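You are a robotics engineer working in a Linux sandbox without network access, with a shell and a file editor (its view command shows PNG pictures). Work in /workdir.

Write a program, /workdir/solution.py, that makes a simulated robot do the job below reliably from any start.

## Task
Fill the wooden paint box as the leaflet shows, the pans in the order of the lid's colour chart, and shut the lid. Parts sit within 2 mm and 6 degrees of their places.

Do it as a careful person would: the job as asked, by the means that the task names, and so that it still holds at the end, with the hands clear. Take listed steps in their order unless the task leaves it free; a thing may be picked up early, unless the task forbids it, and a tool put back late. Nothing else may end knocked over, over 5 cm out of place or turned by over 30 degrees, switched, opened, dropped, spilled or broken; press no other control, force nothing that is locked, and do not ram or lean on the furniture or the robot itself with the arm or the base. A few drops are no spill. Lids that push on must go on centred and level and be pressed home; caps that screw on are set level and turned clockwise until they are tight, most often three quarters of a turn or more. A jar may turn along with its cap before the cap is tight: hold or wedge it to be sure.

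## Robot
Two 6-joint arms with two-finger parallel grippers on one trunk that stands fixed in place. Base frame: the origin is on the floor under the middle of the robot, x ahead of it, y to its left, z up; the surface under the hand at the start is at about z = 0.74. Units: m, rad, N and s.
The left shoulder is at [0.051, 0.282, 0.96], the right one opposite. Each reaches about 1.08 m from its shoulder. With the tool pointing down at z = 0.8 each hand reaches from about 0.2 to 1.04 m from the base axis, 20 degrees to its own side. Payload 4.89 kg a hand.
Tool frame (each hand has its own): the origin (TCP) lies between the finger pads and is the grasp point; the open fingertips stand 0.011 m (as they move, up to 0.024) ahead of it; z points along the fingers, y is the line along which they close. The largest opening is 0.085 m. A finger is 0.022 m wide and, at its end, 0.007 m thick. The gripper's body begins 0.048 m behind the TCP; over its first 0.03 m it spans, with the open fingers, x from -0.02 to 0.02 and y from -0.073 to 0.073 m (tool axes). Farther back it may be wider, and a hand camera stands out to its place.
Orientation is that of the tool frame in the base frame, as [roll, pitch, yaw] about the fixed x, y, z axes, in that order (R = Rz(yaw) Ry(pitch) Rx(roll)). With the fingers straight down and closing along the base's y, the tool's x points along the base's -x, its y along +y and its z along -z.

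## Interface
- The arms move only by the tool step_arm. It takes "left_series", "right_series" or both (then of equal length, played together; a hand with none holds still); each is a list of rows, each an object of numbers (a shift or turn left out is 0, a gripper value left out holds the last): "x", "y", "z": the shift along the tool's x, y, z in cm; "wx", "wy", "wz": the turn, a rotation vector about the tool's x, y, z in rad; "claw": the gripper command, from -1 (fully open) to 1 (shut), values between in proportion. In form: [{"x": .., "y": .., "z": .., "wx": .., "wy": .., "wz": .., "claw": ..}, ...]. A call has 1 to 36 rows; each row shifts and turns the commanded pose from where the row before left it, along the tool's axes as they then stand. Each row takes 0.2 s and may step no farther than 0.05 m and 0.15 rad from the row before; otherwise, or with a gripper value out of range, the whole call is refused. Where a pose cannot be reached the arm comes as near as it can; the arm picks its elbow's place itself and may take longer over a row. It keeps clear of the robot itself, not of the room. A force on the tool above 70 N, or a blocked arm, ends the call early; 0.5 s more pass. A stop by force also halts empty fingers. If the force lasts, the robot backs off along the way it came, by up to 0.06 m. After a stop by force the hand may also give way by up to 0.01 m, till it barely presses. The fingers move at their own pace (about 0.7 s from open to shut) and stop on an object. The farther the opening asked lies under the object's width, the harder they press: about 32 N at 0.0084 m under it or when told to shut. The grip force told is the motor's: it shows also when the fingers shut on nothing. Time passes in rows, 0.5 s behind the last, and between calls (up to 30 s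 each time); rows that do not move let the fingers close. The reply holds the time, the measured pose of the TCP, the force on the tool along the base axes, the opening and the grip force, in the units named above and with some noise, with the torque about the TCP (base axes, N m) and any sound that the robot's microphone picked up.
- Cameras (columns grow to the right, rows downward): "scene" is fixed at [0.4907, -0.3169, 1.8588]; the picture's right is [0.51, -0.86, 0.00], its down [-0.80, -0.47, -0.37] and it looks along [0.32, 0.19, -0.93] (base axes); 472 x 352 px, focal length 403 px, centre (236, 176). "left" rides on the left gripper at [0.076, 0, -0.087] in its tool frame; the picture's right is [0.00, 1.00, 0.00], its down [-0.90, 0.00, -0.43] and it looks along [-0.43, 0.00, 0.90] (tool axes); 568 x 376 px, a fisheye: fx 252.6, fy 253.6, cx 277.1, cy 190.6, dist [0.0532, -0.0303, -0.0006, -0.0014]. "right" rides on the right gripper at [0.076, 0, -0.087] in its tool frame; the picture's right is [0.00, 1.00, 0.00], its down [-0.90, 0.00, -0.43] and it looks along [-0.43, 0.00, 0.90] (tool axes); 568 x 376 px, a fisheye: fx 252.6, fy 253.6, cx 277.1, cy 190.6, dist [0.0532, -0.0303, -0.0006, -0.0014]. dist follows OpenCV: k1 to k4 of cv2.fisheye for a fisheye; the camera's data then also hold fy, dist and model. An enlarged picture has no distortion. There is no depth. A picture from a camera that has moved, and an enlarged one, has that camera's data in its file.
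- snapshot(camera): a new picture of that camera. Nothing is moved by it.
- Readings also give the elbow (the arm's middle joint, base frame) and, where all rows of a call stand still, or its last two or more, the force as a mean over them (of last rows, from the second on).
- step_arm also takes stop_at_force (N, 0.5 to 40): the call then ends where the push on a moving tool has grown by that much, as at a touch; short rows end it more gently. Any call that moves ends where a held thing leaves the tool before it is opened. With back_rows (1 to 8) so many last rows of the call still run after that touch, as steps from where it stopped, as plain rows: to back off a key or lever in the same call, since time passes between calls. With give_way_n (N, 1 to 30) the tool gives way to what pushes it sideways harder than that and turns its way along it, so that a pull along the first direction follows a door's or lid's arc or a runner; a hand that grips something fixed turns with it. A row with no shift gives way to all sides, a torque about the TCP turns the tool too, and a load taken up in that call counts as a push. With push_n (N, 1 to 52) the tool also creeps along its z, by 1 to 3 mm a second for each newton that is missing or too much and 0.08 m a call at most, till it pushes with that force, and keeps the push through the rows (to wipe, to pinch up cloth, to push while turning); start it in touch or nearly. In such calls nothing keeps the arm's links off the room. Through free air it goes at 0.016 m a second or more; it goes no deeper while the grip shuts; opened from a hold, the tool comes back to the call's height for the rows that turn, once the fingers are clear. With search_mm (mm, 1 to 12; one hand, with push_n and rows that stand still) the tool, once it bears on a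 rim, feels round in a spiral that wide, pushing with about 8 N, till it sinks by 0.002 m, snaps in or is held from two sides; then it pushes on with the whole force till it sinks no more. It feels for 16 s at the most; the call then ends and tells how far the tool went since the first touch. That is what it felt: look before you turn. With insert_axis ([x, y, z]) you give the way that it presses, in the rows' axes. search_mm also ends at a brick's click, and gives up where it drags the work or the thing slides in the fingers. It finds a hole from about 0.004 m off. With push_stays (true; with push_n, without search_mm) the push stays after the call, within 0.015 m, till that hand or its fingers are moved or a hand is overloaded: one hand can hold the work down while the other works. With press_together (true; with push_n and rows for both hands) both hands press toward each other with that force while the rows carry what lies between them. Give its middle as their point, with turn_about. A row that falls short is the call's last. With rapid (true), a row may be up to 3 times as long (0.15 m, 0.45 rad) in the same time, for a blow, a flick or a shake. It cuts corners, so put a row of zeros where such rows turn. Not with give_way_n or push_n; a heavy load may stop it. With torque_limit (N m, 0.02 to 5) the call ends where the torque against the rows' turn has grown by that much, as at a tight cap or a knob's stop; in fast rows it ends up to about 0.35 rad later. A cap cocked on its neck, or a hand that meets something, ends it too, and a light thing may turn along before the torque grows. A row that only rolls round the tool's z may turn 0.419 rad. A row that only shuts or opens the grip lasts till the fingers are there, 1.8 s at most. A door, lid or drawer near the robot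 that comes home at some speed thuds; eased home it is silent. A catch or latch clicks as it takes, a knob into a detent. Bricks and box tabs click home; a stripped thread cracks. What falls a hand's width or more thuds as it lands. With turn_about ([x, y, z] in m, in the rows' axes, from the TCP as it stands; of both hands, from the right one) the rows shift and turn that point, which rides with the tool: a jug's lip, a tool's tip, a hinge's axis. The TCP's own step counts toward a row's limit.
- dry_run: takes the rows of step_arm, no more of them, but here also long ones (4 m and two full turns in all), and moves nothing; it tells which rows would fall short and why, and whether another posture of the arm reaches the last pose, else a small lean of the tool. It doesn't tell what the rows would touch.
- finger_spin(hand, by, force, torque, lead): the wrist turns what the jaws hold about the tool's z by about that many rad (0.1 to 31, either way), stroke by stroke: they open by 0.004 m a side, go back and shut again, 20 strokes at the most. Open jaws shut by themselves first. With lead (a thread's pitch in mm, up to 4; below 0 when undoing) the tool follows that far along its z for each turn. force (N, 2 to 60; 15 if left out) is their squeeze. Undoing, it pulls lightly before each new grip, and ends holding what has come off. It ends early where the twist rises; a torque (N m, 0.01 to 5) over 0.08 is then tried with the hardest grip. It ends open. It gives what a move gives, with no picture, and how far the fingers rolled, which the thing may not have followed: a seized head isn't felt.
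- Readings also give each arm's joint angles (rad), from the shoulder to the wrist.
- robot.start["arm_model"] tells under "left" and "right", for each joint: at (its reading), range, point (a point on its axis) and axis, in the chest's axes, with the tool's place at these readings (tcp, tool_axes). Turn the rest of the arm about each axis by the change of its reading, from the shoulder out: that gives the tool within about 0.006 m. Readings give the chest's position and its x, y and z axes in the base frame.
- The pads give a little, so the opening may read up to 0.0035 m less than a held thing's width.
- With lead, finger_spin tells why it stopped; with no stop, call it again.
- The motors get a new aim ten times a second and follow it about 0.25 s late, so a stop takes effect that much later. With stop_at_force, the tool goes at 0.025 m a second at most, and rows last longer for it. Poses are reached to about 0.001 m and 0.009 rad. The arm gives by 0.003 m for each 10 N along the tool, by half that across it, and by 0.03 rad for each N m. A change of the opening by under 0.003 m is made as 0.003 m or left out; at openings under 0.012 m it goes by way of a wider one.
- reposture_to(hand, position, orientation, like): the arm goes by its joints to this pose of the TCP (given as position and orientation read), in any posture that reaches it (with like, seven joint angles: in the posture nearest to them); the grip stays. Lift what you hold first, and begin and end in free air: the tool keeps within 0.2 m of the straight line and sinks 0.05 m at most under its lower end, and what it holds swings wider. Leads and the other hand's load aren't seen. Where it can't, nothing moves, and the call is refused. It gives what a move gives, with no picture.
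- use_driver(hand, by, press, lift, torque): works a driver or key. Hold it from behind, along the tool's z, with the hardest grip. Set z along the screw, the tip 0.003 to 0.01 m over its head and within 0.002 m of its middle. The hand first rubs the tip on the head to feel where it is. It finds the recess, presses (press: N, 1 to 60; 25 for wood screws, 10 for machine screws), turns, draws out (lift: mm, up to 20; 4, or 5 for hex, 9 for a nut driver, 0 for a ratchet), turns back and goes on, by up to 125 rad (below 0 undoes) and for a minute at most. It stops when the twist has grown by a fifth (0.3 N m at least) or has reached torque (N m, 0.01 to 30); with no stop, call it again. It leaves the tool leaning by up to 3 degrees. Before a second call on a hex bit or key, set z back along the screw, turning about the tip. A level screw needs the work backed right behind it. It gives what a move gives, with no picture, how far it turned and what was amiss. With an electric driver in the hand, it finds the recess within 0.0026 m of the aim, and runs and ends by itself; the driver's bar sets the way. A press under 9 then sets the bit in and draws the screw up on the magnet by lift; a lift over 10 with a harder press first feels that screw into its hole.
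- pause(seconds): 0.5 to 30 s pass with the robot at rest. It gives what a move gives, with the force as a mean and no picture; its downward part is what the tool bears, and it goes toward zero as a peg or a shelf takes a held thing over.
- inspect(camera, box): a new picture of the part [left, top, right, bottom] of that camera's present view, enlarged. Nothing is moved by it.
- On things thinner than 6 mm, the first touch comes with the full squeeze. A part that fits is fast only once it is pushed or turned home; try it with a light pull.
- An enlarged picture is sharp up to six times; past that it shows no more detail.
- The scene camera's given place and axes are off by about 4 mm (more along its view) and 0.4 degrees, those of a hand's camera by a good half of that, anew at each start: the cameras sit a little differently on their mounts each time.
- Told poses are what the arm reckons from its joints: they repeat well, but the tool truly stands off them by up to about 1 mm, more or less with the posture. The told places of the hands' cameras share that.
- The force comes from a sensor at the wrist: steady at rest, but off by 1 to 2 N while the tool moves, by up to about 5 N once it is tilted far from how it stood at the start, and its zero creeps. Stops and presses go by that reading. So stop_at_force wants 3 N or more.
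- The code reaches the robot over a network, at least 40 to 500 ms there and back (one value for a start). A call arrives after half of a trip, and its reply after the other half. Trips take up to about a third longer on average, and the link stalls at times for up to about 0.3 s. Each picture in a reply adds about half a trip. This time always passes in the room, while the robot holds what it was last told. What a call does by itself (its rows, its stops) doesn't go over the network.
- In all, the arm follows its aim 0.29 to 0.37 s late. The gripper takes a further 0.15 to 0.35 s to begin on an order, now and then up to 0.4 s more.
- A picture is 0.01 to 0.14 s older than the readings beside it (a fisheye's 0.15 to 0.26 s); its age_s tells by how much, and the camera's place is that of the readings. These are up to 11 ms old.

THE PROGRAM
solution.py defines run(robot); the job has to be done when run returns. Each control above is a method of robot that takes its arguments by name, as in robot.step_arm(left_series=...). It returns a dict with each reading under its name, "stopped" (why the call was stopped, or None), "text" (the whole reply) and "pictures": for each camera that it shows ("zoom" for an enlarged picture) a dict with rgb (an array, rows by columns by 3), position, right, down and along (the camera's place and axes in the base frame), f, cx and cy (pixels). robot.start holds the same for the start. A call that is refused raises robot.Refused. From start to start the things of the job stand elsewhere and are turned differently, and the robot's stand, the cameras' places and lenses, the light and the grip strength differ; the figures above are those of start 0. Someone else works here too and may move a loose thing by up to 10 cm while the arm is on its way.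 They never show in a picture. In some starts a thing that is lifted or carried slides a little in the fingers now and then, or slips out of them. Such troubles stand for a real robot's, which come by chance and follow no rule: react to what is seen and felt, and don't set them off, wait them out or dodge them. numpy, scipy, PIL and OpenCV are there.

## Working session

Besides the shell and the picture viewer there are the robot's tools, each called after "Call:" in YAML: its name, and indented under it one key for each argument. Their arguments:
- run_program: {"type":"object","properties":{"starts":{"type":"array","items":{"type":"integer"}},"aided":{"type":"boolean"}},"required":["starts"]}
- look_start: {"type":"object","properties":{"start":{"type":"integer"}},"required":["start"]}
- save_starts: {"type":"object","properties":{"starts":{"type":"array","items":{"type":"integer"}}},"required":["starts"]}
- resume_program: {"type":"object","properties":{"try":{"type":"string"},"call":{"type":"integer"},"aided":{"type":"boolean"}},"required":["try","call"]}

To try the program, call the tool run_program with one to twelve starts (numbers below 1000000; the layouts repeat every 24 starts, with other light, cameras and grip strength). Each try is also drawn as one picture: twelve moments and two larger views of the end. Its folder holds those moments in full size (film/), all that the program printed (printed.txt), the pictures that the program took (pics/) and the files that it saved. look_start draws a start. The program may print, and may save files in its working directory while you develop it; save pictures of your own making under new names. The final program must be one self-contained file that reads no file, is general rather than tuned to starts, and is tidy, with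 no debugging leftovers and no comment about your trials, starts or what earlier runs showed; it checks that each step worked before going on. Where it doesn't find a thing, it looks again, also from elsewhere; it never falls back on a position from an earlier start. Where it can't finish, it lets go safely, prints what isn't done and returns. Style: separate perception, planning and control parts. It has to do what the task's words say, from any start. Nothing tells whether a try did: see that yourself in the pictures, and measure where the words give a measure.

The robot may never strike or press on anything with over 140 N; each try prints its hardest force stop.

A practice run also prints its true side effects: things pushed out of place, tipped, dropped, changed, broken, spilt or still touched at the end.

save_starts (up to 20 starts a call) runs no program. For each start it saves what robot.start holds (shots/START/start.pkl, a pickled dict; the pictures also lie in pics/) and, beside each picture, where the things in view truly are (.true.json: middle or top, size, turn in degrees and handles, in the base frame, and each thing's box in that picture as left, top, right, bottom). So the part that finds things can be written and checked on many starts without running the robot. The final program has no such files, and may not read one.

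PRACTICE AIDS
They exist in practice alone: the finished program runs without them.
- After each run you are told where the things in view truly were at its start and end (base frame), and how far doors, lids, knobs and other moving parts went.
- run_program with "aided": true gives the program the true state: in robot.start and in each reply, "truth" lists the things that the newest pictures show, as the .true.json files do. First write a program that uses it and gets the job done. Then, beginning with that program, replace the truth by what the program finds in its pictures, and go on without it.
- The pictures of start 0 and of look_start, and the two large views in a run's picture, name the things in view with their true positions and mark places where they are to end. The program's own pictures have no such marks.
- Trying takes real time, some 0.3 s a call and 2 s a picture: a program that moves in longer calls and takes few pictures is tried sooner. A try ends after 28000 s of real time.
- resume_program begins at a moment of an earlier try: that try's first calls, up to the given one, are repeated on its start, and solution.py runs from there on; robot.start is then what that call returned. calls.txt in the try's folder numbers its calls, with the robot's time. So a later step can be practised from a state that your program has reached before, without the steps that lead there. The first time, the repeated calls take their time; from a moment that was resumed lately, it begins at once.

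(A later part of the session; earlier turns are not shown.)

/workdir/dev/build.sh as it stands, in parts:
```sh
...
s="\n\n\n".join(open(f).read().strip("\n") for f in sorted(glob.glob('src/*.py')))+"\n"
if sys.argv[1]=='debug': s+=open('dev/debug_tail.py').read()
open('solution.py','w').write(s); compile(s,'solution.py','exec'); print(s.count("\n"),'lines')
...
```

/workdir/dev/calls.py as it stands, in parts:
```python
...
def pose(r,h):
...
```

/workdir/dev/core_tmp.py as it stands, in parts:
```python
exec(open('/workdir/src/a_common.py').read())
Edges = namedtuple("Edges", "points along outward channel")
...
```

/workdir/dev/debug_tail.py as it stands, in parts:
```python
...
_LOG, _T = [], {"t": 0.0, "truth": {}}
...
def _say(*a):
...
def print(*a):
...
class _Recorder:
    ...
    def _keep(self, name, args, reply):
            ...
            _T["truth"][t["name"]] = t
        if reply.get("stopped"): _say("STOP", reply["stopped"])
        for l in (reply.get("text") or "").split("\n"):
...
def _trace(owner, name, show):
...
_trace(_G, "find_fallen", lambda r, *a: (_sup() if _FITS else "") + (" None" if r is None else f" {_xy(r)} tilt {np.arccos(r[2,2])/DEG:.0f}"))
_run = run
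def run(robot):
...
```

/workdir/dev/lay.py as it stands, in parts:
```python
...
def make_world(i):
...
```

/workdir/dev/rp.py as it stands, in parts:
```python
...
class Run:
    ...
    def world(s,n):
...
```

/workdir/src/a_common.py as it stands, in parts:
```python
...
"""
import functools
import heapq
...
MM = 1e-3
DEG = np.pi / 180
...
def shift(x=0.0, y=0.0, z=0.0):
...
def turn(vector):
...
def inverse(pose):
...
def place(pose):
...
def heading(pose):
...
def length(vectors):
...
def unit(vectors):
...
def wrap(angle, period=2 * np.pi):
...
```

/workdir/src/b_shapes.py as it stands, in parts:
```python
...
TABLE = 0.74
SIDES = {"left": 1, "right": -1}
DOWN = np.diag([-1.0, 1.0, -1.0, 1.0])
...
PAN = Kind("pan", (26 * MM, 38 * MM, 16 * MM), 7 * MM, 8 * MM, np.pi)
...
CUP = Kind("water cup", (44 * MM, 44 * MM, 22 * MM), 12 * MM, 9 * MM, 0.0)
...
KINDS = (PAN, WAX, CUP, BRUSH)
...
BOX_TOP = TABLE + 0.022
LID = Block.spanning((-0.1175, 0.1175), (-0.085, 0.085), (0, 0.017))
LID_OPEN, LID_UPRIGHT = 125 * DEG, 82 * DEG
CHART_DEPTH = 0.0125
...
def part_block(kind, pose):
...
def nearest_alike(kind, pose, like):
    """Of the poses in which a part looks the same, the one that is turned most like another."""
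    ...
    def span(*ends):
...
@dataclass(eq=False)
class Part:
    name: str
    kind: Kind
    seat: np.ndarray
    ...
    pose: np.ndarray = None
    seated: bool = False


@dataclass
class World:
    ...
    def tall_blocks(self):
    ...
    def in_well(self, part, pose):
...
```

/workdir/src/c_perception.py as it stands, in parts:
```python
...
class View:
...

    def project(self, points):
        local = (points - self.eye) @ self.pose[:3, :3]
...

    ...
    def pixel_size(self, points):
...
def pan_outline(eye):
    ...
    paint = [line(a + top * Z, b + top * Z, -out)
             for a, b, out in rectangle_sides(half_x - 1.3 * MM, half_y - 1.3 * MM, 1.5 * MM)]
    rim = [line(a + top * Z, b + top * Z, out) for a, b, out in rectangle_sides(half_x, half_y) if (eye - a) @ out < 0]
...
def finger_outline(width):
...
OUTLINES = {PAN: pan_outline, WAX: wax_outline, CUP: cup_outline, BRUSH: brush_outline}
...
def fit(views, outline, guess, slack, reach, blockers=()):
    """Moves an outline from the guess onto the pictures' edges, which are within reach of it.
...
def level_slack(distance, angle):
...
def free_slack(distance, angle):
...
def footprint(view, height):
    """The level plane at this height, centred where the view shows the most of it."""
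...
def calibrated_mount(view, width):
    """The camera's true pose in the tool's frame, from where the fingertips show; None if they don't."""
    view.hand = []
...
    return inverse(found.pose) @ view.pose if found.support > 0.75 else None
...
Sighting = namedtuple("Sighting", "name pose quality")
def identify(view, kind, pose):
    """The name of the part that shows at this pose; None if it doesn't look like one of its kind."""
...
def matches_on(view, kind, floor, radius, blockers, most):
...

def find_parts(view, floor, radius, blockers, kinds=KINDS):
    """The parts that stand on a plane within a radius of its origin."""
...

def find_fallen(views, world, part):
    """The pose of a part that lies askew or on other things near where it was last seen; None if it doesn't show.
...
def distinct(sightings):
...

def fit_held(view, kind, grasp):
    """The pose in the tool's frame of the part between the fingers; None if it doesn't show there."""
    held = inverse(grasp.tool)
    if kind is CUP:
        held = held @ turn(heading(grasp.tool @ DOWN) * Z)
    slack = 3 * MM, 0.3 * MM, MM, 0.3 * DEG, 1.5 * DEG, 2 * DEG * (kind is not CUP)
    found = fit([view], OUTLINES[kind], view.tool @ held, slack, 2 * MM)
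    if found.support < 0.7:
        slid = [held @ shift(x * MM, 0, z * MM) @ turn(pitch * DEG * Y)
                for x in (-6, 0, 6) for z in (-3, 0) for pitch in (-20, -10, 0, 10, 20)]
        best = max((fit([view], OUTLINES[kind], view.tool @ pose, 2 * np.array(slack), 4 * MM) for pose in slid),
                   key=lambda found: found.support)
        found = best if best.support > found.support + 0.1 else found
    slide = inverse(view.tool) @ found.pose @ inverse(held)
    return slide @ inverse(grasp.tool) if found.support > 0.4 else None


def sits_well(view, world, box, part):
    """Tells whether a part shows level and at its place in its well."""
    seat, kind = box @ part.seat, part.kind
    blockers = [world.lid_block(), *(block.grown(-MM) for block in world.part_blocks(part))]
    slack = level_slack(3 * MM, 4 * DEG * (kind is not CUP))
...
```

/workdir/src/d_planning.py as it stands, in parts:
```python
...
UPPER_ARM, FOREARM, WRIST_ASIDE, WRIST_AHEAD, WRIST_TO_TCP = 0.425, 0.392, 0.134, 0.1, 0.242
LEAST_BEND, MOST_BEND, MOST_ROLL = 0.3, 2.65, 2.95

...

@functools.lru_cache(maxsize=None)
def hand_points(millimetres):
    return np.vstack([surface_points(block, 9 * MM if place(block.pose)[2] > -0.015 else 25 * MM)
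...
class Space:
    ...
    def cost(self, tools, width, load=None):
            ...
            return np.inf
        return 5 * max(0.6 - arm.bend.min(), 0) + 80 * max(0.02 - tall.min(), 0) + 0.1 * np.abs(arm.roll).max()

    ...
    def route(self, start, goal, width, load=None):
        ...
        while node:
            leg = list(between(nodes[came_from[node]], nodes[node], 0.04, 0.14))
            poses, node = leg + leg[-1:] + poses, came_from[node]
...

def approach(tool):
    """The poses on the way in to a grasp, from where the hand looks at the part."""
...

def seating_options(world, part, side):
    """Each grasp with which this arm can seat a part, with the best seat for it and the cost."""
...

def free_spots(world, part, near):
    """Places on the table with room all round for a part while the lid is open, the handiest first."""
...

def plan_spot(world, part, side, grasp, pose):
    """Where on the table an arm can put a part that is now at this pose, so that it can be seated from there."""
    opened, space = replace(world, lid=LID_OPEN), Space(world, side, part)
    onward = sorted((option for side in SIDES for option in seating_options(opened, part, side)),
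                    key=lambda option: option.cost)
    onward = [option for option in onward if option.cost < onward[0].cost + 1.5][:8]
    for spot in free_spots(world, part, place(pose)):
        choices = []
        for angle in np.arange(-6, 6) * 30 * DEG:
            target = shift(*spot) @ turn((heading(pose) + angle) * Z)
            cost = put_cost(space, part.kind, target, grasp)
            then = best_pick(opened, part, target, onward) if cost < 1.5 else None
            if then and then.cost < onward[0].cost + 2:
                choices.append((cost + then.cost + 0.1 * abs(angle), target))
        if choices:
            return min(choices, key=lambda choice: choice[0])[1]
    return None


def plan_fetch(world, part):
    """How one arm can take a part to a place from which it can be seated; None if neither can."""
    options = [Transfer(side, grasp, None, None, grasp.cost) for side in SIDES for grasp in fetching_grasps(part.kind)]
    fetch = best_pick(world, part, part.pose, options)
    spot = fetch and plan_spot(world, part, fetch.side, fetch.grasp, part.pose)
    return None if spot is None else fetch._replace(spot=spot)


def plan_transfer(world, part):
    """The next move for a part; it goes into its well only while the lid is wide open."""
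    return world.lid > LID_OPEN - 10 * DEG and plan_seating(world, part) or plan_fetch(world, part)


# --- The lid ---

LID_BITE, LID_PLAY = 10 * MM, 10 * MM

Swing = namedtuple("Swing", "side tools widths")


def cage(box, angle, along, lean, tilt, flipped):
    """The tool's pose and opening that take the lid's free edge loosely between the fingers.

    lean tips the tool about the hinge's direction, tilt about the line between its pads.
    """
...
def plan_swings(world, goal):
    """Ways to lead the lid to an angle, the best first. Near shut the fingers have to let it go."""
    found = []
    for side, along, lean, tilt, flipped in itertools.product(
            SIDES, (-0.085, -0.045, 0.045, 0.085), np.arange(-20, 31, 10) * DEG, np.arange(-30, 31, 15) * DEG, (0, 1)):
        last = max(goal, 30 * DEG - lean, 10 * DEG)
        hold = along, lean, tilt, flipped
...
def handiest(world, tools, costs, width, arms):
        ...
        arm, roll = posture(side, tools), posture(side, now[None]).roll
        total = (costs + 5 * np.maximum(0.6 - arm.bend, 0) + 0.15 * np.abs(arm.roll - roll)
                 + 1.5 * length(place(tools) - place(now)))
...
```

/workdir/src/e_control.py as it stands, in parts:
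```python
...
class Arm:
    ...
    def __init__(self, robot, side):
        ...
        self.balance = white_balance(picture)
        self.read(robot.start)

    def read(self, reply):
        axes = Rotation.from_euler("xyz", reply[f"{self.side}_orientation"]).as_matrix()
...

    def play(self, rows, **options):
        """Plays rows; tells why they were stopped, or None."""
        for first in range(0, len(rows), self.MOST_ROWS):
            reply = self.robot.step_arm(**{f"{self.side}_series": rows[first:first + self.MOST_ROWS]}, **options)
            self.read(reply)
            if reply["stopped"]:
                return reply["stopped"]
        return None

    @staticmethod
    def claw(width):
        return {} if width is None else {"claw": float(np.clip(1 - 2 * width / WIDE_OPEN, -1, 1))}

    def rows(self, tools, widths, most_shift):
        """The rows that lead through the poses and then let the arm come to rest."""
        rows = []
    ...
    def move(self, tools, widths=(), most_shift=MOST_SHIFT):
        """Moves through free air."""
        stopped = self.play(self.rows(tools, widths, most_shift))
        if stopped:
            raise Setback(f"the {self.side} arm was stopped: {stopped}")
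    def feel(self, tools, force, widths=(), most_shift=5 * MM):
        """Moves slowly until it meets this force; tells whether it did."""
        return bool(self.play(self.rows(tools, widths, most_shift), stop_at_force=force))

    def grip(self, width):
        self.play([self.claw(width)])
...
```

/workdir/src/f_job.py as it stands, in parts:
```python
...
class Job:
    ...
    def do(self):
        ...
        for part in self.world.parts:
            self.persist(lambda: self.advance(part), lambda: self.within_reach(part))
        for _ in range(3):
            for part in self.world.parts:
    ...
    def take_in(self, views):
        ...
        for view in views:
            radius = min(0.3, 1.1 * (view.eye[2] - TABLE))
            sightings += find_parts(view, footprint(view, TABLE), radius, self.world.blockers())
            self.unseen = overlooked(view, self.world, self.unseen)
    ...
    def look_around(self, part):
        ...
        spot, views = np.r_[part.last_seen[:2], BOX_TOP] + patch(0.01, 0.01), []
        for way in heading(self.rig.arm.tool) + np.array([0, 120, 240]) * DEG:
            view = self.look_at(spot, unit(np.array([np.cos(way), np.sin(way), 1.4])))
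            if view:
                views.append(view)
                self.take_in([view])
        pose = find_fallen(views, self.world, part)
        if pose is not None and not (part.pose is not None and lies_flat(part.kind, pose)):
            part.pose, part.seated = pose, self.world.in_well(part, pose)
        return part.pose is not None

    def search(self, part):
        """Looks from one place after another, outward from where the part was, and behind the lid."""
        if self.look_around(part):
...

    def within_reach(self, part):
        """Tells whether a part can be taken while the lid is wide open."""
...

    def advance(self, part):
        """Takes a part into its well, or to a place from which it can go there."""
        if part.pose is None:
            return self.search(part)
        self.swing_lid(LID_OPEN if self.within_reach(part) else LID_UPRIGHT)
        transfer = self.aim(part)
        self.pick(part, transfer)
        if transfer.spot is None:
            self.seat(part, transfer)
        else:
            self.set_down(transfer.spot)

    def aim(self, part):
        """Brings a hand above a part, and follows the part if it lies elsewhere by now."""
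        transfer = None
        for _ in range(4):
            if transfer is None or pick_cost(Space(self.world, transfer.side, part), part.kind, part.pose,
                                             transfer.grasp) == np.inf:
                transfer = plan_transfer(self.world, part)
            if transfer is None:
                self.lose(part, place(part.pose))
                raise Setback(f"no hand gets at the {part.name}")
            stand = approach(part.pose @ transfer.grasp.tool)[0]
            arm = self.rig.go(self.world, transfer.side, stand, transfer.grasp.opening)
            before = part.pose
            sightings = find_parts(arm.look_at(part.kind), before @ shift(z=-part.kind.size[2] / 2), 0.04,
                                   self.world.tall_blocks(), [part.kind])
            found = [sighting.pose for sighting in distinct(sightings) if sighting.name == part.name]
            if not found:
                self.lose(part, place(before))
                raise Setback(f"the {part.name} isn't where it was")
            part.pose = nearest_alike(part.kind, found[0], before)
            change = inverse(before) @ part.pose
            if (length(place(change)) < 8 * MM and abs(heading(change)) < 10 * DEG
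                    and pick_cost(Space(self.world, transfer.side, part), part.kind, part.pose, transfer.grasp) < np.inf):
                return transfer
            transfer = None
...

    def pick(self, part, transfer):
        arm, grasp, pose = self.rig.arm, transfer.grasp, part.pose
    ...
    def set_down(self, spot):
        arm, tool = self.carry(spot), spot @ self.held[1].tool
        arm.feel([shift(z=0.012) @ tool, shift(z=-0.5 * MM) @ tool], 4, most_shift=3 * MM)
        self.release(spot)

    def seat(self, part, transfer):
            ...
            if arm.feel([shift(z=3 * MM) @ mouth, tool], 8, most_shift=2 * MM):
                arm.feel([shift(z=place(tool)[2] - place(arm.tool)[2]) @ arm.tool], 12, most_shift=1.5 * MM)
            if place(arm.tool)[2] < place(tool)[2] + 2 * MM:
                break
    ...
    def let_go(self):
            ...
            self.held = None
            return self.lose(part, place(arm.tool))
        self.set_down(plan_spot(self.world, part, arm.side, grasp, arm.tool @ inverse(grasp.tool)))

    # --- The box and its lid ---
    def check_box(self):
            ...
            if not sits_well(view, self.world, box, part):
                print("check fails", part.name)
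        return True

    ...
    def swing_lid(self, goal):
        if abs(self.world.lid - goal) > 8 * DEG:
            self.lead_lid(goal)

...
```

```bash
cd /workdir; export OMP_NUM_THREADS=1; python3 - <<'E'
import sys;sys.path.insert(0,'dev');from ed import Ed
with Ed('src/c_perception.py') as e:
    e.rep('half_x - 1.3 * MM, half_y - 1.3 * MM','half_x - 1.35 * MM, half_y - 1.35 * MM')
    e.span('def find_parts','def find_fallen','''def sightings_at(view, kind, guesses, blockers):
    """The parts of a kind that show near these poses."""
    for guess in guesses:
        found = fit([view], OUTLINES[kind], guess, level_slack(4 * MM, 8 * DEG * (kind is not CUP)), 2.5 * MM, blockers)
        name = identify(view, kind, found.pose) if found.support > 0.55 and found.shown > 0.55 else None
        if name:
            quality = found.support ** 2 * found.shown / (view.pixel_size(place(found.pose)) + MM)
            yield Sighting(name, found.pose, quality)


def find_parts(view, world):
    """The parts that a view shows standing on the table."""
    floor, radius, blockers = footprint(view, TABLE), min(0.3, 1.1 * (view.eye[2] - TABLE)), world.blockers()
    for kind in KINDS:
        matches = matches_on(view, kind, floor, radius, blockers, 14 if kind is PAN else 8)
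        yield from sightings_at(view, kind, [pose for _, pose in matches], blockers)


def find_again(view, world, part):
    """The exact pose of a part that lies about where it was; None if it doesn't."""
    kind, blockers = part.kind, world.tall_blocks()
    matches = matches_on(view, kind, part.pose @ shift(z=-kind.size[2] / 2), 0.035, blockers, 5)
    for sighting in distinct(sightings_at(view, kind, [part.pose] + [pose for _, pose in matches], blockers)):
        if sighting.name == part.name:
            return nearest_alike(kind, sighting.pose, part.pose)
    return None


''')
    e.span('def fit_held','def sits_well','''def fit_held(view, kind, grasp):
    """The pose in the tool's frame of the part between the fingers; None if it doesn't show there."""
    def fit_from(x, z, pitch):
        guess = view.tool @ held @ shift(x * MM, 0, z * MM) @ turn(pitch * DEG * Y)
        return fit([bare], OUTLINES[kind], guess, slack, 3 * MM)

    bare, held = view.without_hand(), inverse(grasp.tool)
    if kind is CUP:
        held = held @ turn(heading(grasp.tool @ DOWN) * Z)
    slack = np.array([4 * MM, 0.3 * MM, 2 * MM, 0.3 * DEG, 4 * DEG, 2 * DEG])
    slack *= {CUP: (1, 1, 1, 1, 1, 0), BRUSH: (1, 1, 0.1, 0, 0.2, 0.2)}.get(kind, 1)
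    found = fit_from(0, 0, 0)
    if found.support < 0.85:
        slides = itertools.product((-5, 0, 5), (-5, -2), (-24, -16, -8, -3, 0, 3, 8, 16, 24))
        best = max(itertools.starmap(fit_from, slides), key=lambda found: found.support)
        found = best if best.support > found.support + 0.1 else found
    slide = inverse(view.tool) @ found.pose @ inverse(held)
    return slide @ inverse(grasp.tool) if found.support > 0.45 else None


''')
    e.rep('''    def project(self''','''    def without_hand(self):
        """The same view, for things that lie against the fingers and aren't hidden by them."""
        view = copy.copy(self)
        view.hand = []
        return view

    def project(self''')
    e.rep('''    view.hand = []
    found = fit([view], lambda eye: finger_outline(width), view.tool, free_slack(4 * MM, 0.1 * DEG), 7 * MM)''','''    slack = free_slack(4 * MM, 0.1 * DEG)
    found = fit([view.without_hand()], lambda eye: finger_outline(width), view.tool, slack, 7 * MM)''')
with Ed('src/a_common.py') as e: e.rep('import functools','import copy\nimport functools')
with Ed('src/b_shapes.py') as e:
    e.rep('''    seated: bool = False
''','''    seated: bool = False
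    misses: list = field(default_factory=list)
''')
    e.rep('''class Part:
''','''class Part:
    """seat: its pose in the box's frame; misses: the arms and tool poses with which taking it has failed."""
''')
    e.rep('LID_OPEN, LID_UPRIGHT = 125 * DEG, 82 * DEG','LID_OPEN, LID_UPRIGHT, LID_FORWARD = 125 * DEG, 82 * DEG, 74 * DEG')
    e.rep('(0, 0.017))','(0, 0.0165))')
with Ed('src/d_planning.py') as e:
    e.rep('LEAST_BEND, MOST_BEND, MOST_ROLL = 0.3,','LEAST_BEND, MOST_BEND, MOST_ROLL = 0.2,')
    e.rep('return 5 * max(0.6 - arm.bend.min(), 0) + 80','return 25 * max(0.6 - arm.bend.min(), 0) ** 2 + 80')
    e.rep('5 * np.maximum(0.6 - arm.bend, 0) + 0.15','25 * np.maximum(0.6 - arm.bend, 0) ** 2 + 0.15')
    e.rep('nodes[node], 0.04, 0.14))','nodes[node], 0.04 if load is None else 0.025, 0.14))')
    e.span('@functools.lru_cache(maxsize=None)\ndef seating_grasps','def approach','''def holds(kind, depth):
    """How deep the fingers go, with how much play, and at what cost: the usual way and those for tight places."""
    return [(depth, 6 * MM, 0), (depth, 3 * MM, 1.2), (8.5 * MM if kind is BRUSH else 5.5 * MM, 3 * MM, 4)]


@functools.lru_cache(maxsize=None)
def seating_grasps(kind):
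    """The grasps with which a part goes into its well, the handiest first."""
    spins = range(0, 360, 15 if kind is CUP else 180)
    return sorted((make_grasp(kind, spin * DEG, tilt * DEG, *hold) for spin in spins for tilt in range(-35, 36, 5)
                   for hold in holds(kind, kind.grip_depth)), key=lambda grasp: grasp.cost)


@functools.lru_cache(maxsize=None)
def fetching_grasps(kind):
    """The grasps with which a part can be fetched out of an awkward place, the handiest first."""
    grasps = []
    for spin in range(0, 360, {BRUSH: 180, CUP: 15}.get(kind, 5)):
        skew = 0 if kind is CUP else abs(wrap(spin, 90))
        tilts = (0, 10, 20, 30, 38, 45, 50) if spin % 15 == 0 else (45, 50)
        grasps += [make_grasp(kind, spin * DEG, tilt * DEG, depth, play, cost + 3 * (skew > 0) + skew / 10)
                   for tilt in {*tilts, *np.negative(tilts)} for depth, play, cost in holds(kind, 11 * MM)]
    return sorted(grasps, key=lambda grasp: grasp.cost)


''')
    e.span('def seating_options','def free_spots','''class Seating:
    """Tells for one part which seat suits a grasp best."""

    def __init__(self, world, part):
        self.kind, self.box, self.seats, self.costs = part.kind, world.box, seats(part), {}
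        self.spaces = {side: Space(world, side, part) for side in SIDES}

    def cost(self, side, grasp, seat):
        key = side, (np.round(seat @ grasp.tool, 4) + 0.0).tobytes()
        if key not in self.costs:
            self.costs[key] = put_cost(self.spaces[side], self.kind, self.box @ seat, grasp)
        return self.costs[key]

    def transfer(self, side, grasp):
        seat = min(self.seats, key=lambda seat: self.cost(side, grasp, seat))
        return Transfer(side, grasp, seat, None, grasp.cost + self.cost(side, grasp, seat))


def best_pick(world, part, pose, grasps, complete, most=np.inf):
    """The cheapest transfer that begins with one of the grasps at this pose; None if none costs less than most.

    complete makes a transfer of an arm and a grasp.
    """
    spaces, best = {side: Space(world, side, part) for side in SIDES}, None
    for grasp, side in itertools.product(grasps, SIDES):
        if grasp.cost >= most:
            break
        across = (pose @ grasp.tool)[:3, 0]
        cost = 2 * sum(arm == side and tool[:3, 0] @ across > 0.95 for arm, tool in part.misses)
        cost += pick_cost(spaces[side], part.kind, pose, grasp)
        if cost + grasp.cost < most:
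            transfer = complete(side, grasp)
            if cost + transfer.cost < most:
                best, most = transfer._replace(cost=cost + transfer.cost), cost + transfer.cost
    return best


def plan_seating(world, part):
    """How one arm can take a part from where it lies straight into its well; None if neither can."""
    return best_pick(world, part, part.pose, seating_grasps(part.kind), Seating(world, part).transfer)


''')
    e.span('def plan_spot','def plan_transfer','''def plan_spot(world, part, side, grasp, pose):
    """Where on the table an arm can put a part that is now at this pose, so that it can be seated from there."""
    opened, space, fresh = replace(world, lid=LID_OPEN), Space(world, side, part), replace(part, misses=[])
    opened.parts = [other for other in world.parts if other is not part]
    seating, grasps = Seating(opened, fresh), seating_grasps(part.kind)
    most = 2 + min(seating.transfer(arm, each).cost for arm in SIDES for each in grasps)
    for spot in free_spots(world, part, place(pose))[:150]:
        choices = []
        for angle in np.arange(-6, 6) * 30 * DEG:
            target = shift(*spot) @ turn((heading(pose) + angle) * Z)
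            choices.append((put_cost(space, part.kind, target, grasp) + 0.1 * abs(angle), target))
        for cost, target in sorted(choices, key=lambda choice: choice[0])[:1 if part.kind is CUP else None]:
            if cost < 2 and best_pick(opened, fresh, target, grasps, seating.transfer, most):
                return target
    return None


def plan_fetch(world, part):
    """How one arm can take a part to a place from which it can be seated; None if neither can."""
    fetch = best_pick(world, part, part.pose, fetching_grasps(part.kind),
                      lambda side, grasp: Transfer(side, grasp, None, None, grasp.cost))
    spot = fetch and plan_spot(world, part, fetch.side, fetch.grasp, part.pose)
    return None if spot is None else fetch._replace(spot=spot)


''')
    e.span('def plan_transfer','# --- The lid','''def plan_transfer(world, part):
    """The next move for a part, or None; it goes into its well only while the lid is wide open."""
    return world.lid > LID_OPEN - 10 * DEG and plan_seating(world, part) or plan_fetch(world, part)


def lid_for(world, part):
    """The angle at which the lid has to stand so that a part can be taken handily; None if none helps."""
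    best, most = None, np.inf
    for angle, trouble in ((LID_OPEN, 0), (LID_UPRIGHT, 8), (LID_FORWARD, 14)):
        transfer = plan_transfer(replace(world, lid=angle), part) if trouble < most else None
        if transfer and transfer.cost + trouble < most:
            best, most = angle, transfer.cost + trouble
    return best


''')
    e.rep('last = max(goal, 30 * DEG - lean, 10 * DEG)','last = max(goal, 45 * DEG - lean, 20 * DEG)')
with Ed('src/e_control.py') as e:
    e.span('    def play(self','    @staticmethod','''    def play(self, rows, **options):
        """Plays rows; tells why they were stopped, or None."""
        for first in range(0, len(rows), self.MOST_ROWS):
            try:
                reply = self.robot.step_arm(**{f"{self.side}_series": rows[first:first + self.MOST_ROWS]}, **options)
            except self.robot.Refused as refusal:
                raise Setback(f"a move was refused: {refusal}") from refusal
            self.read(reply)
            if "left the tool" in (reply["stopped"] or ""):
                raise Setback("a part slipped out of the fingers")
            if reply["stopped"]:
                return reply["stopped"]
        return None

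''')
    e.rep('''        """Moves through free air."""
''','''        """Moves through free air."""
        self.path = np.array([self.tool, *tools])
''')
    e.rep('''        """Moves slowly until it meets this force; tells whether it did."""
''','''        """Moves slowly until it meets this force; tells whether it did."""
        self.path = np.array([self.tool, *tools])
''')
    e.rep('''        self.read(robot.start)
''','''        self.read(robot.start)
        self.path = self.tool[None]
''')
    e.rep('''    def grip(self''','''    def wiggle_down(self):
        """Feels round for the hole on whose rim the held part bears, and pushes it in."""
        self.play([{"x": 0.0}] * 3, push_n=10, search_mm=3, insert_axis=(-self.tool[2, :3]).tolist())

    def shortly_before(self):
        """Where the tool was when what stopped it happened: the arm runs on for about two rows."""
        nearest = np.abs(self.path - self.tool).sum(axis=(1, 2)).argmin()
        return place(self.path[max(nearest - 2, 0)])

    def grip(self''')
with Ed('src/f_job.py') as e:
    e.rep('''            self.persist(lambda: self.advance(part), lambda: self.within_reach(part))''','''            self.persist(lambda: self.advance(part),
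                         lambda: part.pose is not None and lid_for(self.world, part) == LID_OPEN)''')
    e.rep('''            radius = min(0.3, 1.1 * (view.eye[2] - TABLE))
            sightings += find_parts(view, footprint(view, TABLE), radius, self.world.blockers())''','''            sightings += find_parts(view, self.world)''')
    e.span('        for way in heading(self.rig','    def search','''        for way in heading(self.rig.arm.tool) + np.array([0, 120, 240]) * DEG:
            view = self.look_at(spot, unit(np.array([np.cos(way), np.sin(way), 1.4])))
            if view:
                views.append(view)
                self.take_in([view])
            if part.pose is not None:
                return True
        part.pose = find_fallen(views, self.world, part)
        part.seated = part.pose is not None and self.world.in_well(part, part.pose)
        return part.pose is not None

''')
    e.span('    def within_reach','    def pick(','''    def advance(self, part):
        """Takes a part into its well, or to a place from which it can go there."""
        if part.pose is None:
            self.search(part)
            return
        self.swing_lid(lid_for(self.world, part) or self.world.lid)
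        transfer = self.aim(part)
        self.pick(part, transfer)
        if transfer.spot is None:
            self.seat(part, transfer)
        else:
            self.set_down(transfer.spot)
        part.misses.clear()

    def aim(self, part):
        """Brings a hand above a part and looks where exactly it lies; tells how to take it."""
        for _ in range(4):
            before, transfer = part.pose, plan_transfer(self.world, part)
            if transfer is None:
                self.lose(part, place(before))
                raise Setback(f"no hand gets at the {part.name}")
            side, grasp = transfer[:2]
            part.misses.append((side, before @ grasp.tool))
            arm = self.rig.go(self.world, side, approach(before @ grasp.tool)[0], grasp.opening)
            part.pose = find_again(arm.look_at(part.kind), self.world, part)
            if part.pose is None:
                self.lose(part, place(before))
                raise Setback(f"the {part.name} isn't where it was")
            change = inverse(before) @ part.pose
            if (length(place(change)) < 8 * MM and abs(heading(change)) < 10 * DEG
                    and pick_cost(Space(self.world, side, part), part.kind, part.pose, grasp) < np.inf):
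                return transfer
            part.misses.pop()
        raise Setback(f"the {part.name} doesn't keep its place")

''')
    e.rep('''                arm.feel([shift(z=place(tool)[2] - place(arm.tool)[2]) @ arm.tool], 12, most_shift=1.5 * MM)
''','''                if place(arm.tool)[2] > place(tool)[2] + 2 * MM:
                    arm.wiggle_down()
''')
    e.rep('''            if place(arm.tool)[2] < place(tool)[2] + 2 * MM:''','''            if place(arm.tool)[2] < place(tool)[2] + 3 * MM:''')
    e.rep('''        arm.feel([shift(z=0.012) @ tool, shift(z=-0.5 * MM) @ tool], 4, most_shift=3 * MM)
''','''        hover = arm.tool
        arm.feel([shift(z=0.02) @ tool, shift(z=-0.5 * MM) @ tool], 4, most_shift=3 * MM)
        if place(arm.tool)[2] > place(tool)[2] + 0.011:
            arm.move([hover])
            self.take_in([arm.look()])
            raise Setback("something lies where the part was to go")
''')
    e.rep('return self.lose(part, place(arm.tool))','return self.lose(part, arm.shortly_before())')
    e.rep('''        self.set_down(plan_spot(self.world, part, arm.side, grasp, arm.tool @ inverse(grasp.tool)))
''','''        spot = plan_spot(self.world, part, arm.side, grasp, arm.tool @ inverse(grasp.tool))
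        if spot is None:
            raise Setback(f"there is no room to put the {part.name} down")
        self.set_down(spot)
''')
    e.rep('''                print("check fails", part.name)
        return True''','''                self.lose(part, place(box @ part.seat))
        return all(part.seated for part in self.world.parts)''')
    e.rep('''        if abs(self.world.lid - goal) > 8 * DEG:
            self.lead_lid(goal)''','''        if abs(self.world.lid - goal) > 5 * DEG:
            self.lead_lid(goal)
        if abs(self.world.lid - goal) > 5 * DEG:
            raise Setback("the lid doesn't stand as it should")''')
with Ed('src/d_planning.py') as e:
    e.rep('''    found = []
    for side, along, lean, tilt, flipped''','''    found = []
    goal = min(goal + np.sign(goal - world.lid) * LID_PLAY / (4 * LID.half[1]), LID_OPEN)
    for side, along, lean, tilt, flipped''')
with Ed('dev/debug_tail.py') as e:
    e.rep('''_run = run''','''_trace(Arm, "wiggle_down", lambda r, a: " / ".join(l for l in _LOG[-1][2]["text"].split("\\n") if not l.startswith(("left_", "right_", "chest", "t:", "left j", "right j"))))
_run = run''')
    e.rep('''_say("STOP", reply["stopped"])''','''_say("STOP", reply["stopped"][11:70])''')
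E
dev/build.sh debug
cat > dev/t2.py <<'E'
import time,sys
for f in 'a_common b_shapes c_perception d_planning'.split(): exec(open(f'/workdir/src/{f}.py').read())
exec(open('/workdir/dev/lay.py').read())
def tl(g): return round(np.arccos(-g.tool[2,2])/DEG)
for i in map(int,sys.argv[1:]):
    t=time.time();W=make_world(i);out=[];at={s:parked(s) for s in SIDES}
    def go(side,goal,w,load=None,wo=None):
        o=[s for s in SIDES if s!=side][0]
        if not np.allclose(at[o],parked(o)):
            if Space(W,o).route(at[o],parked(o),.05) is None: out.append('!PARK')
            at[o]=parked(o)
        r=Space(W,side,wo).route(at[side],goal,w,load);at[side]=goal
        if r is None: out.append('!ROUTE'+('L' if load else ''))
        elif load and max(place(p)[2] for p in r)>.9: out.append('^')
    def do(p,tr):
        tool=p.pose@tr.grasp.tool;go(tr.side,approach(tool)[0],tr.grasp.opening);at[tr.side]=lift(tool,p.kind,p.pose)[-1]
        tg=tr.spot if tr.spot is not None else W.box@tr.seat
        go(tr.side,descent(tg@tr.grasp.tool,p.kind.size[2])[0],tr.grasp.width,part_block(p.kind,inverse(tr.grasp.tool)),p)
        p.pose=tg;p.seated=tr.spot is None
        if tr.spot is not None or tr.cost>3: out.append(('F:' if tr.spot is not None else '')+p.name[:4]+tr.side[0].upper()+str(tl(tr.grasp))+f'w{tr.grasp.width*1000:.0f}c{tr.cost:.0f}')
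    def lid(a):
        if a==W.lid: return
        s=next(plan_swings(W,a),None)
        if s is None: out.append('!LID');return
        go(s.side,s.tools[0],s.widths[0]);at[s.side]=s.tools[-1];W.lid=a;out.append(f'LID{a/DEG:.0f}{s.side[0]}{np.arccos(-s.tools[0][2,2])/DEG:.0f}')
    for p in W.parts:
        a=LID_OPEN if p.pose is None else lid_for(W,p)
        if a and a!=LID_OPEN: lid(a);do(p,plan_transfer(W,p))
    lid(LID_OPEN)
    for p in W.parts:
        if p.pose is None: p.seated=True;continue
        for k in range(2):
            tr=plan_transfer(W,p)
            if tr is None: out.append('!!'+p.name);break
            do(p,tr)
            if p.seated:break
    lid(0)
    print(i,' '.join(out),round(time.time()-t),flush=True)
E
(OPENBLAS_NUM_THREADS=1 nohup python3 dev/t2.py $(seq 0 23) > /tmp/a.txt 2>&1 &); sleep 60; cat /tmp/a.txt
```

```text
1942 lines
0 F:yellL50w38c8 pinkR25w38c4 F:blacL20w43c7 wax L25w24c7 LID0l10 12
1 LID82r20 F:red L50w46c23 LID125r20 LID0r20 11
2 greeL30w38c4 F:wax L20w42c2 LID0l20 7
3 F:red L45w26c7 greeL25w38c3 browL30w38c4 LID0l0 10
4 LID82l20 F:yellL20w46c8 LID125l20 F:red L45w38c7 blacL30w38c6 LID0l20 16
```

```bash
cd /workdir && cat /tmp/a.txt | tail -60 && wc -l src/*.py && pgrep -af t2.py
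```

```text
0 F:yellL50w38c8 pinkR25w38c4 F:blacL20w43c7 wax L25w24c7 LID0l10 12
1 LID82r20 F:red L50w46c23 LID125r20 LID0r20 11
2 greeL30w38c4 F:wax L20w42c2 LID0l20 7
3 F:red L45w26c7 greeL25w38c3 browL30w38c4 LID0l0 10
4 LID82l20 F:yellL20w46c8 LID125l20 F:red L45w38c7 blacL30w38c6 LID0l20 16
5 LID0l20 5
6 oranR25w38c4 greeR30w38c4 wateR25w44c3 LID0l0 11
  117 src/a_common.py
  157 src/b_shapes.py
  627 src/c_perception.py
  494 src/d_planning.py
  141 src/e_control.py
  318 src/f_job.py
 1854 total
```

```bash
cd /workdir && cat src/a_common.py src/b_shapes.py
```

```text
"""Fills a wooden paint box as its leaflet shows, and shuts the lid.

The leaflet's steps: the back row of pans, the front row, the wax block and the
water cup, the brush (tip toward the wax block's end), the lid.

Sections: geometry, the shapes of things, perception, planning, control, the job.
Lengths are in metres, angles in radians, and a pose is a 4 x 4 matrix.
"""
import copy
import functools
import heapq
import itertools
from collections import namedtuple
from dataclasses import dataclass, field, replace

import cv2
import numpy as np
from scipy import fft
from scipy.ndimage import gaussian_filter1d
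from scipy.optimize import linear_sum_assignment
from scipy.spatial.transform import Rotation

# ----------------------------------------------------------------------------
# Geometry
# ----------------------------------------------------------------------------

MM = 1e-3
DEG = np.pi / 180
X, Y, Z = np.eye(3)


def shift(x=0.0, y=0.0, z=0.0):
    pose = np.eye(4)
    pose[:3, 3] = x, y, z
    return pose


def turn(vector):
    pose = np.eye(4)
    pose[:3, :3] = cv2.Rodrigues(np.asarray(vector, float))[0]
    return pose


def frame(axes, origin):
    pose = np.eye(4)
    pose[:3, :3], pose[:3, 3] = axes, origin
    return pose


def inverse(pose):
    return frame(pose[:3, :3].T, -pose[:3, :3].T @ pose[:3, 3])


def apply(pose, points):
    return np.asarray(points) @ pose[:3, :3].T + pose[:3, 3]


def place(pose):
    return pose[..., :3, 3]


def heading(pose):
    return np.arctan2(pose[1, 0], pose[0, 0])


def turn_vector(pose):
    return Rotation.from_matrix(pose[:3, :3]).as_rotvec()


def length(vectors):
    return np.linalg.norm(vectors, axis=-1)


def unit(vectors):
    return vectors / (length(vectors)[..., None] + 1e-12)


def wrap(angle, period=2 * np.pi):
    return (angle + period / 2) % period - period / 2


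def leans(*degrees):
    """Turns that tip the vertical by each of these angles to eight sides, after the one that doesn't."""
    ways = np.arange(8) * np.pi / 4
    return [0 * Z] + [angle * DEG * np.array([np.cos(way), np.sin(way), 0]) for angle in degrees for way in ways]


class Block(namedtuple("Block", "pose half")):
    """A cuboid: the pose of its middle and its half sizes."""

    @classmethod
    def spanning(cls, xs, ys, zs):
        ends = np.array([xs, ys, zs], float)
        return cls(shift(*ends.mean(axis=1)), np.abs(ends[:, 1] - ends[:, 0]) / 2)

    def moved(self, pose):
        return Block(pose @ self.pose, self.half)

    def grown(self, margin):
        return Block(self.pose, self.half + margin)

    def corners(self):
        return apply(self.pose, np.array(list(itertools.product((-1, 1), repeat=3))) * self.half)

    def distance(self, points):
        """Distance of points from the surface, below zero inside."""
        beyond = np.abs((points - place(self.pose)) @ self.pose[:3, :3]) - self.half
        return length(np.maximum(beyond, 0)) + np.minimum(beyond.max(axis=-1), 0)

    def hides(self, eye, points):
        """Tells for each point whether the block lies between it and the eye."""
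        start = (eye - place(self.pose)) @ self.pose[:3, :3]
        ray = (points - eye) @ self.pose[:3, :3] + 1e-12
        low, high = (-self.half - start) / ray, (self.half - start) / ray
        enter, leave = np.minimum(low, high).max(axis=-1), np.maximum(low, high).min(axis=-1)
        return (enter < leave) & (enter < 1) & (leave > 0)


# ----------------------------------------------------------------------------
# The shapes of things
# ----------------------------------------------------------------------------

TABLE = 0.74
SIDES = {"left": 1, "right": -1}
DOWN = np.diag([-1.0, 1.0, -1.0, 1.0])
WIDE_OPEN = 0.085

# A part's frame lies at its middle. In its well it has the axes of the box, and
# the fingers hold it across its y. The period is the turn that leaves it the same.
Kind = namedtuple("Kind", "name size well_depth grip_depth period")
PAN = Kind("pan", (26 * MM, 38 * MM, 16 * MM), 7 * MM, 8 * MM, np.pi)
WAX = Kind("wax block", (42 * MM, 24 * MM, 14 * MM), 5 * MM, 8 * MM, np.pi)
CUP = Kind("water cup", (44 * MM, 44 * MM, 22 * MM), 12 * MM, 9 * MM, 0.0)
BRUSH = Kind("brush", (170 * MM, 14 * MM, 14 * MM), 4 * MM, 11 * MM, 2 * np.pi)
KINDS = (PAN, WAX, CUP, BRUSH)

PAINTS = {
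    "yellow": (235, 185, 25), "orange": (230, 115, 35), "red": (195, 38, 42),
    "pink": (230, 100, 155), "purple": (100, 48, 145), "blue": (35, 65, 170),
    "teal": (30, 155, 150), "green": (65, 145, 48), "brown": (115, 68, 40),
    "black": (34, 34, 36),
}

# The box's frame lies at the middle of its top face, with y toward the hinge.
BOX = Block.spanning((-0.1175, 0.1175), (-0.085, 0.085), (-0.022, 0))
BOX_TOP = TABLE + 0.022
LID = Block.spanning((-0.1175, 0.1175), (-0.085, 0.085), (0, 0.0165))
LID_OPEN, LID_UPRIGHT, LID_FORWARD = 125 * DEG, 82 * DEG, 74 * DEG
CHART_DEPTH = 0.0125
PAN_WELLS = [((-92 + 31 * i) * MM, y) for y in (48 * MM, -14 * MM) for i in range(5)]
OTHER_WELLS = {WAX: (83 * MM, -14 * MM), CUP: (83 * MM, 46 * MM), BRUSH: (0.0, -62 * MM)}

# The leaflet's frame lies on the table, at the middle of the sheet's lower edge,
# with x toward its back.
SHEET_WIDTH, SHEET_HEIGHT, SHEET_SLOPE, LEAFLET_DEPTH = 0.42, 0.297, 62 * DEG, 0.2


def lid_pose(box, angle):
    hinge = BOX.half[1]
    return box @ shift(y=hinge) @ turn(-angle * X) @ shift(y=-hinge)


def leaflet_blocks(leaflet):
    across = (-SHEET_WIDTH / 2, SHEET_WIDTH / 2)
    sheet = Block.spanning((0, SHEET_HEIGHT), across, (-0.06, 0)).moved(turn(-SHEET_SLOPE * Y))
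    stand = Block.spanning((0.08, LEAFLET_DEPTH), across, (0, 0.14))
    return [sheet.moved(leaflet), stand.moved(leaflet)]


def part_block(kind, pose):
    return Block(pose, np.array(kind.size) / 2)


def nearest_alike(kind, pose, like):
    """Of the poses in which a part looks the same, the one that is turned most like another."""
    angle = heading(inverse(pose) @ like)
    return pose @ turn((angle - wrap(angle, kind.period) if kind.period else angle) * Z)


def lies_flat(kind, pose):
    """Tells whether a part at this pose stands level on the table."""
    return abs(place(pose)[2] - TABLE - kind.size[2] / 2) < 4 * MM and pose[2, 2] > np.cos(8 * DEG)


def tip_reach(width):
    """How far the fingertips stand ahead of the TCP at this opening."""
    return np.sqrt(0.0571 ** 2 - (width / 2 - 0.0055) ** 2) - 0.0325


def hand_blocks(width):
    """The gripper at this opening, in the tool's frame; the last block is its camera."""
    def span(*ends):
        return Block.spanning(*np.array(ends) * MM)

    def link(start, end, half_width):
        start, end = np.r_[0, start] * MM, np.r_[0, end] * MM
        along = unit(end - start)
        axes = np.column_stack([X, along, np.cross(X, along)])
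        half = np.array([half_width * MM, length(end - start) / 2 + 4 * MM, 6.5 * MM])
        return Block(frame(axes, (start + end) / 2), half)

    gap, tip = width / 2 / MM, tip_reach(width) / MM
    knuckle_y, knuckle_z = min(56 + 0.3 * gap, 65), -63 - 0.5 * gap
    blocks = []
    for s in (-1, 1):
        blocks += [
            span((-7.5, 7.5), (s * gap, s * (gap + 6.5)), (tip - 4, tip)),
            span((-11, 11), (s * gap, s * (gap + 6.5)), (tip - 37.5, tip - 3.5)),
            span((-7.5, 7.5), (s * (gap + 6.5), s * (gap + 13)), (tip - 37.5, tip - 6)),
            link((s * (gap + 6), tip - 44), (s * (gap + 25), tip - 50), 15),
            link((s * (gap + 25), tip - 50), (s * knuckle_y, knuckle_z), 14),
            link((s * (gap + 7), tip - 44), (s * 13, -78), 19.5),
        ]
    body = span((-35, 35), (-15, 15), (-150, -101))
    return blocks + [body.moved(turn(Z * angle * DEG)) for angle in (0, 45, 90, 135)] + [
        span((-15, 15), (-20, 20), (-70, -48)),
        span((-15, 15), (-41, 41), (-101, -70)),
        span((-55, -30), (-20, 20), (-120, -82)),
        Block(shift(0.081, 0, -0.099) @ turn(-25.5 * DEG * Y), np.full(3, 0.017)),
    ]


@dataclass(eq=False)
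class Part:
    """seat: its pose in the box's frame; misses: the arms and tool poses with which taking it has failed."""
    name: str
    kind: Kind
    seat: np.ndarray
    last_seen: np.ndarray
    pose: np.ndarray = None
    seated: bool = False
    misses: list = field(default_factory=list)


@dataclass
class World:
    """What is known of the room. A loose part that has not been found has no pose."""
    front: float
    back: float
    right: float
    leaflet: np.ndarray
    box: np.ndarray
    lid: float = LID_OPEN
    parts: list = field(default_factory=list)

    def lid_block(self):
        return LID.moved(lid_pose(self.box, self.lid))

    def tall_blocks(self):
        return [self.lid_block()] + leaflet_blocks(self.leaflet)

    def part_blocks(self, without=None):
        return [part_block(part.kind, self.box @ part.seat if part.seated else part.pose)
                for part in self.parts
                if part is not without and (part.seated or part.pose is not None)]


    def blockers(self):
        """What may hide a part that lies on the table."""
        return self.tall_blocks() + [BOX.moved(shift(z=MM) @ self.box)]

    def in_well(self, part, pose):
        seat = self.box @ part.seat
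        off = inverse(seat) @ nearest_alike(part.kind, pose, seat)
        return length(place(off) / [1, 1, 1.5]) < 1.8 * MM and length(turn_vector(off)) < 5 * DEG

    def note(self, sightings):
        for sighting, part in itertools.product(sightings, self.parts):
            if part.seated:
                continue
            if part.name == sighting.name:
                part.pose, part.last_seen = sighting.pose, place(sighting.pose)
            elif part.pose is not None and length(place(part.pose) - place(sighting.pose)) < 0.015:
                part.pose = None
```

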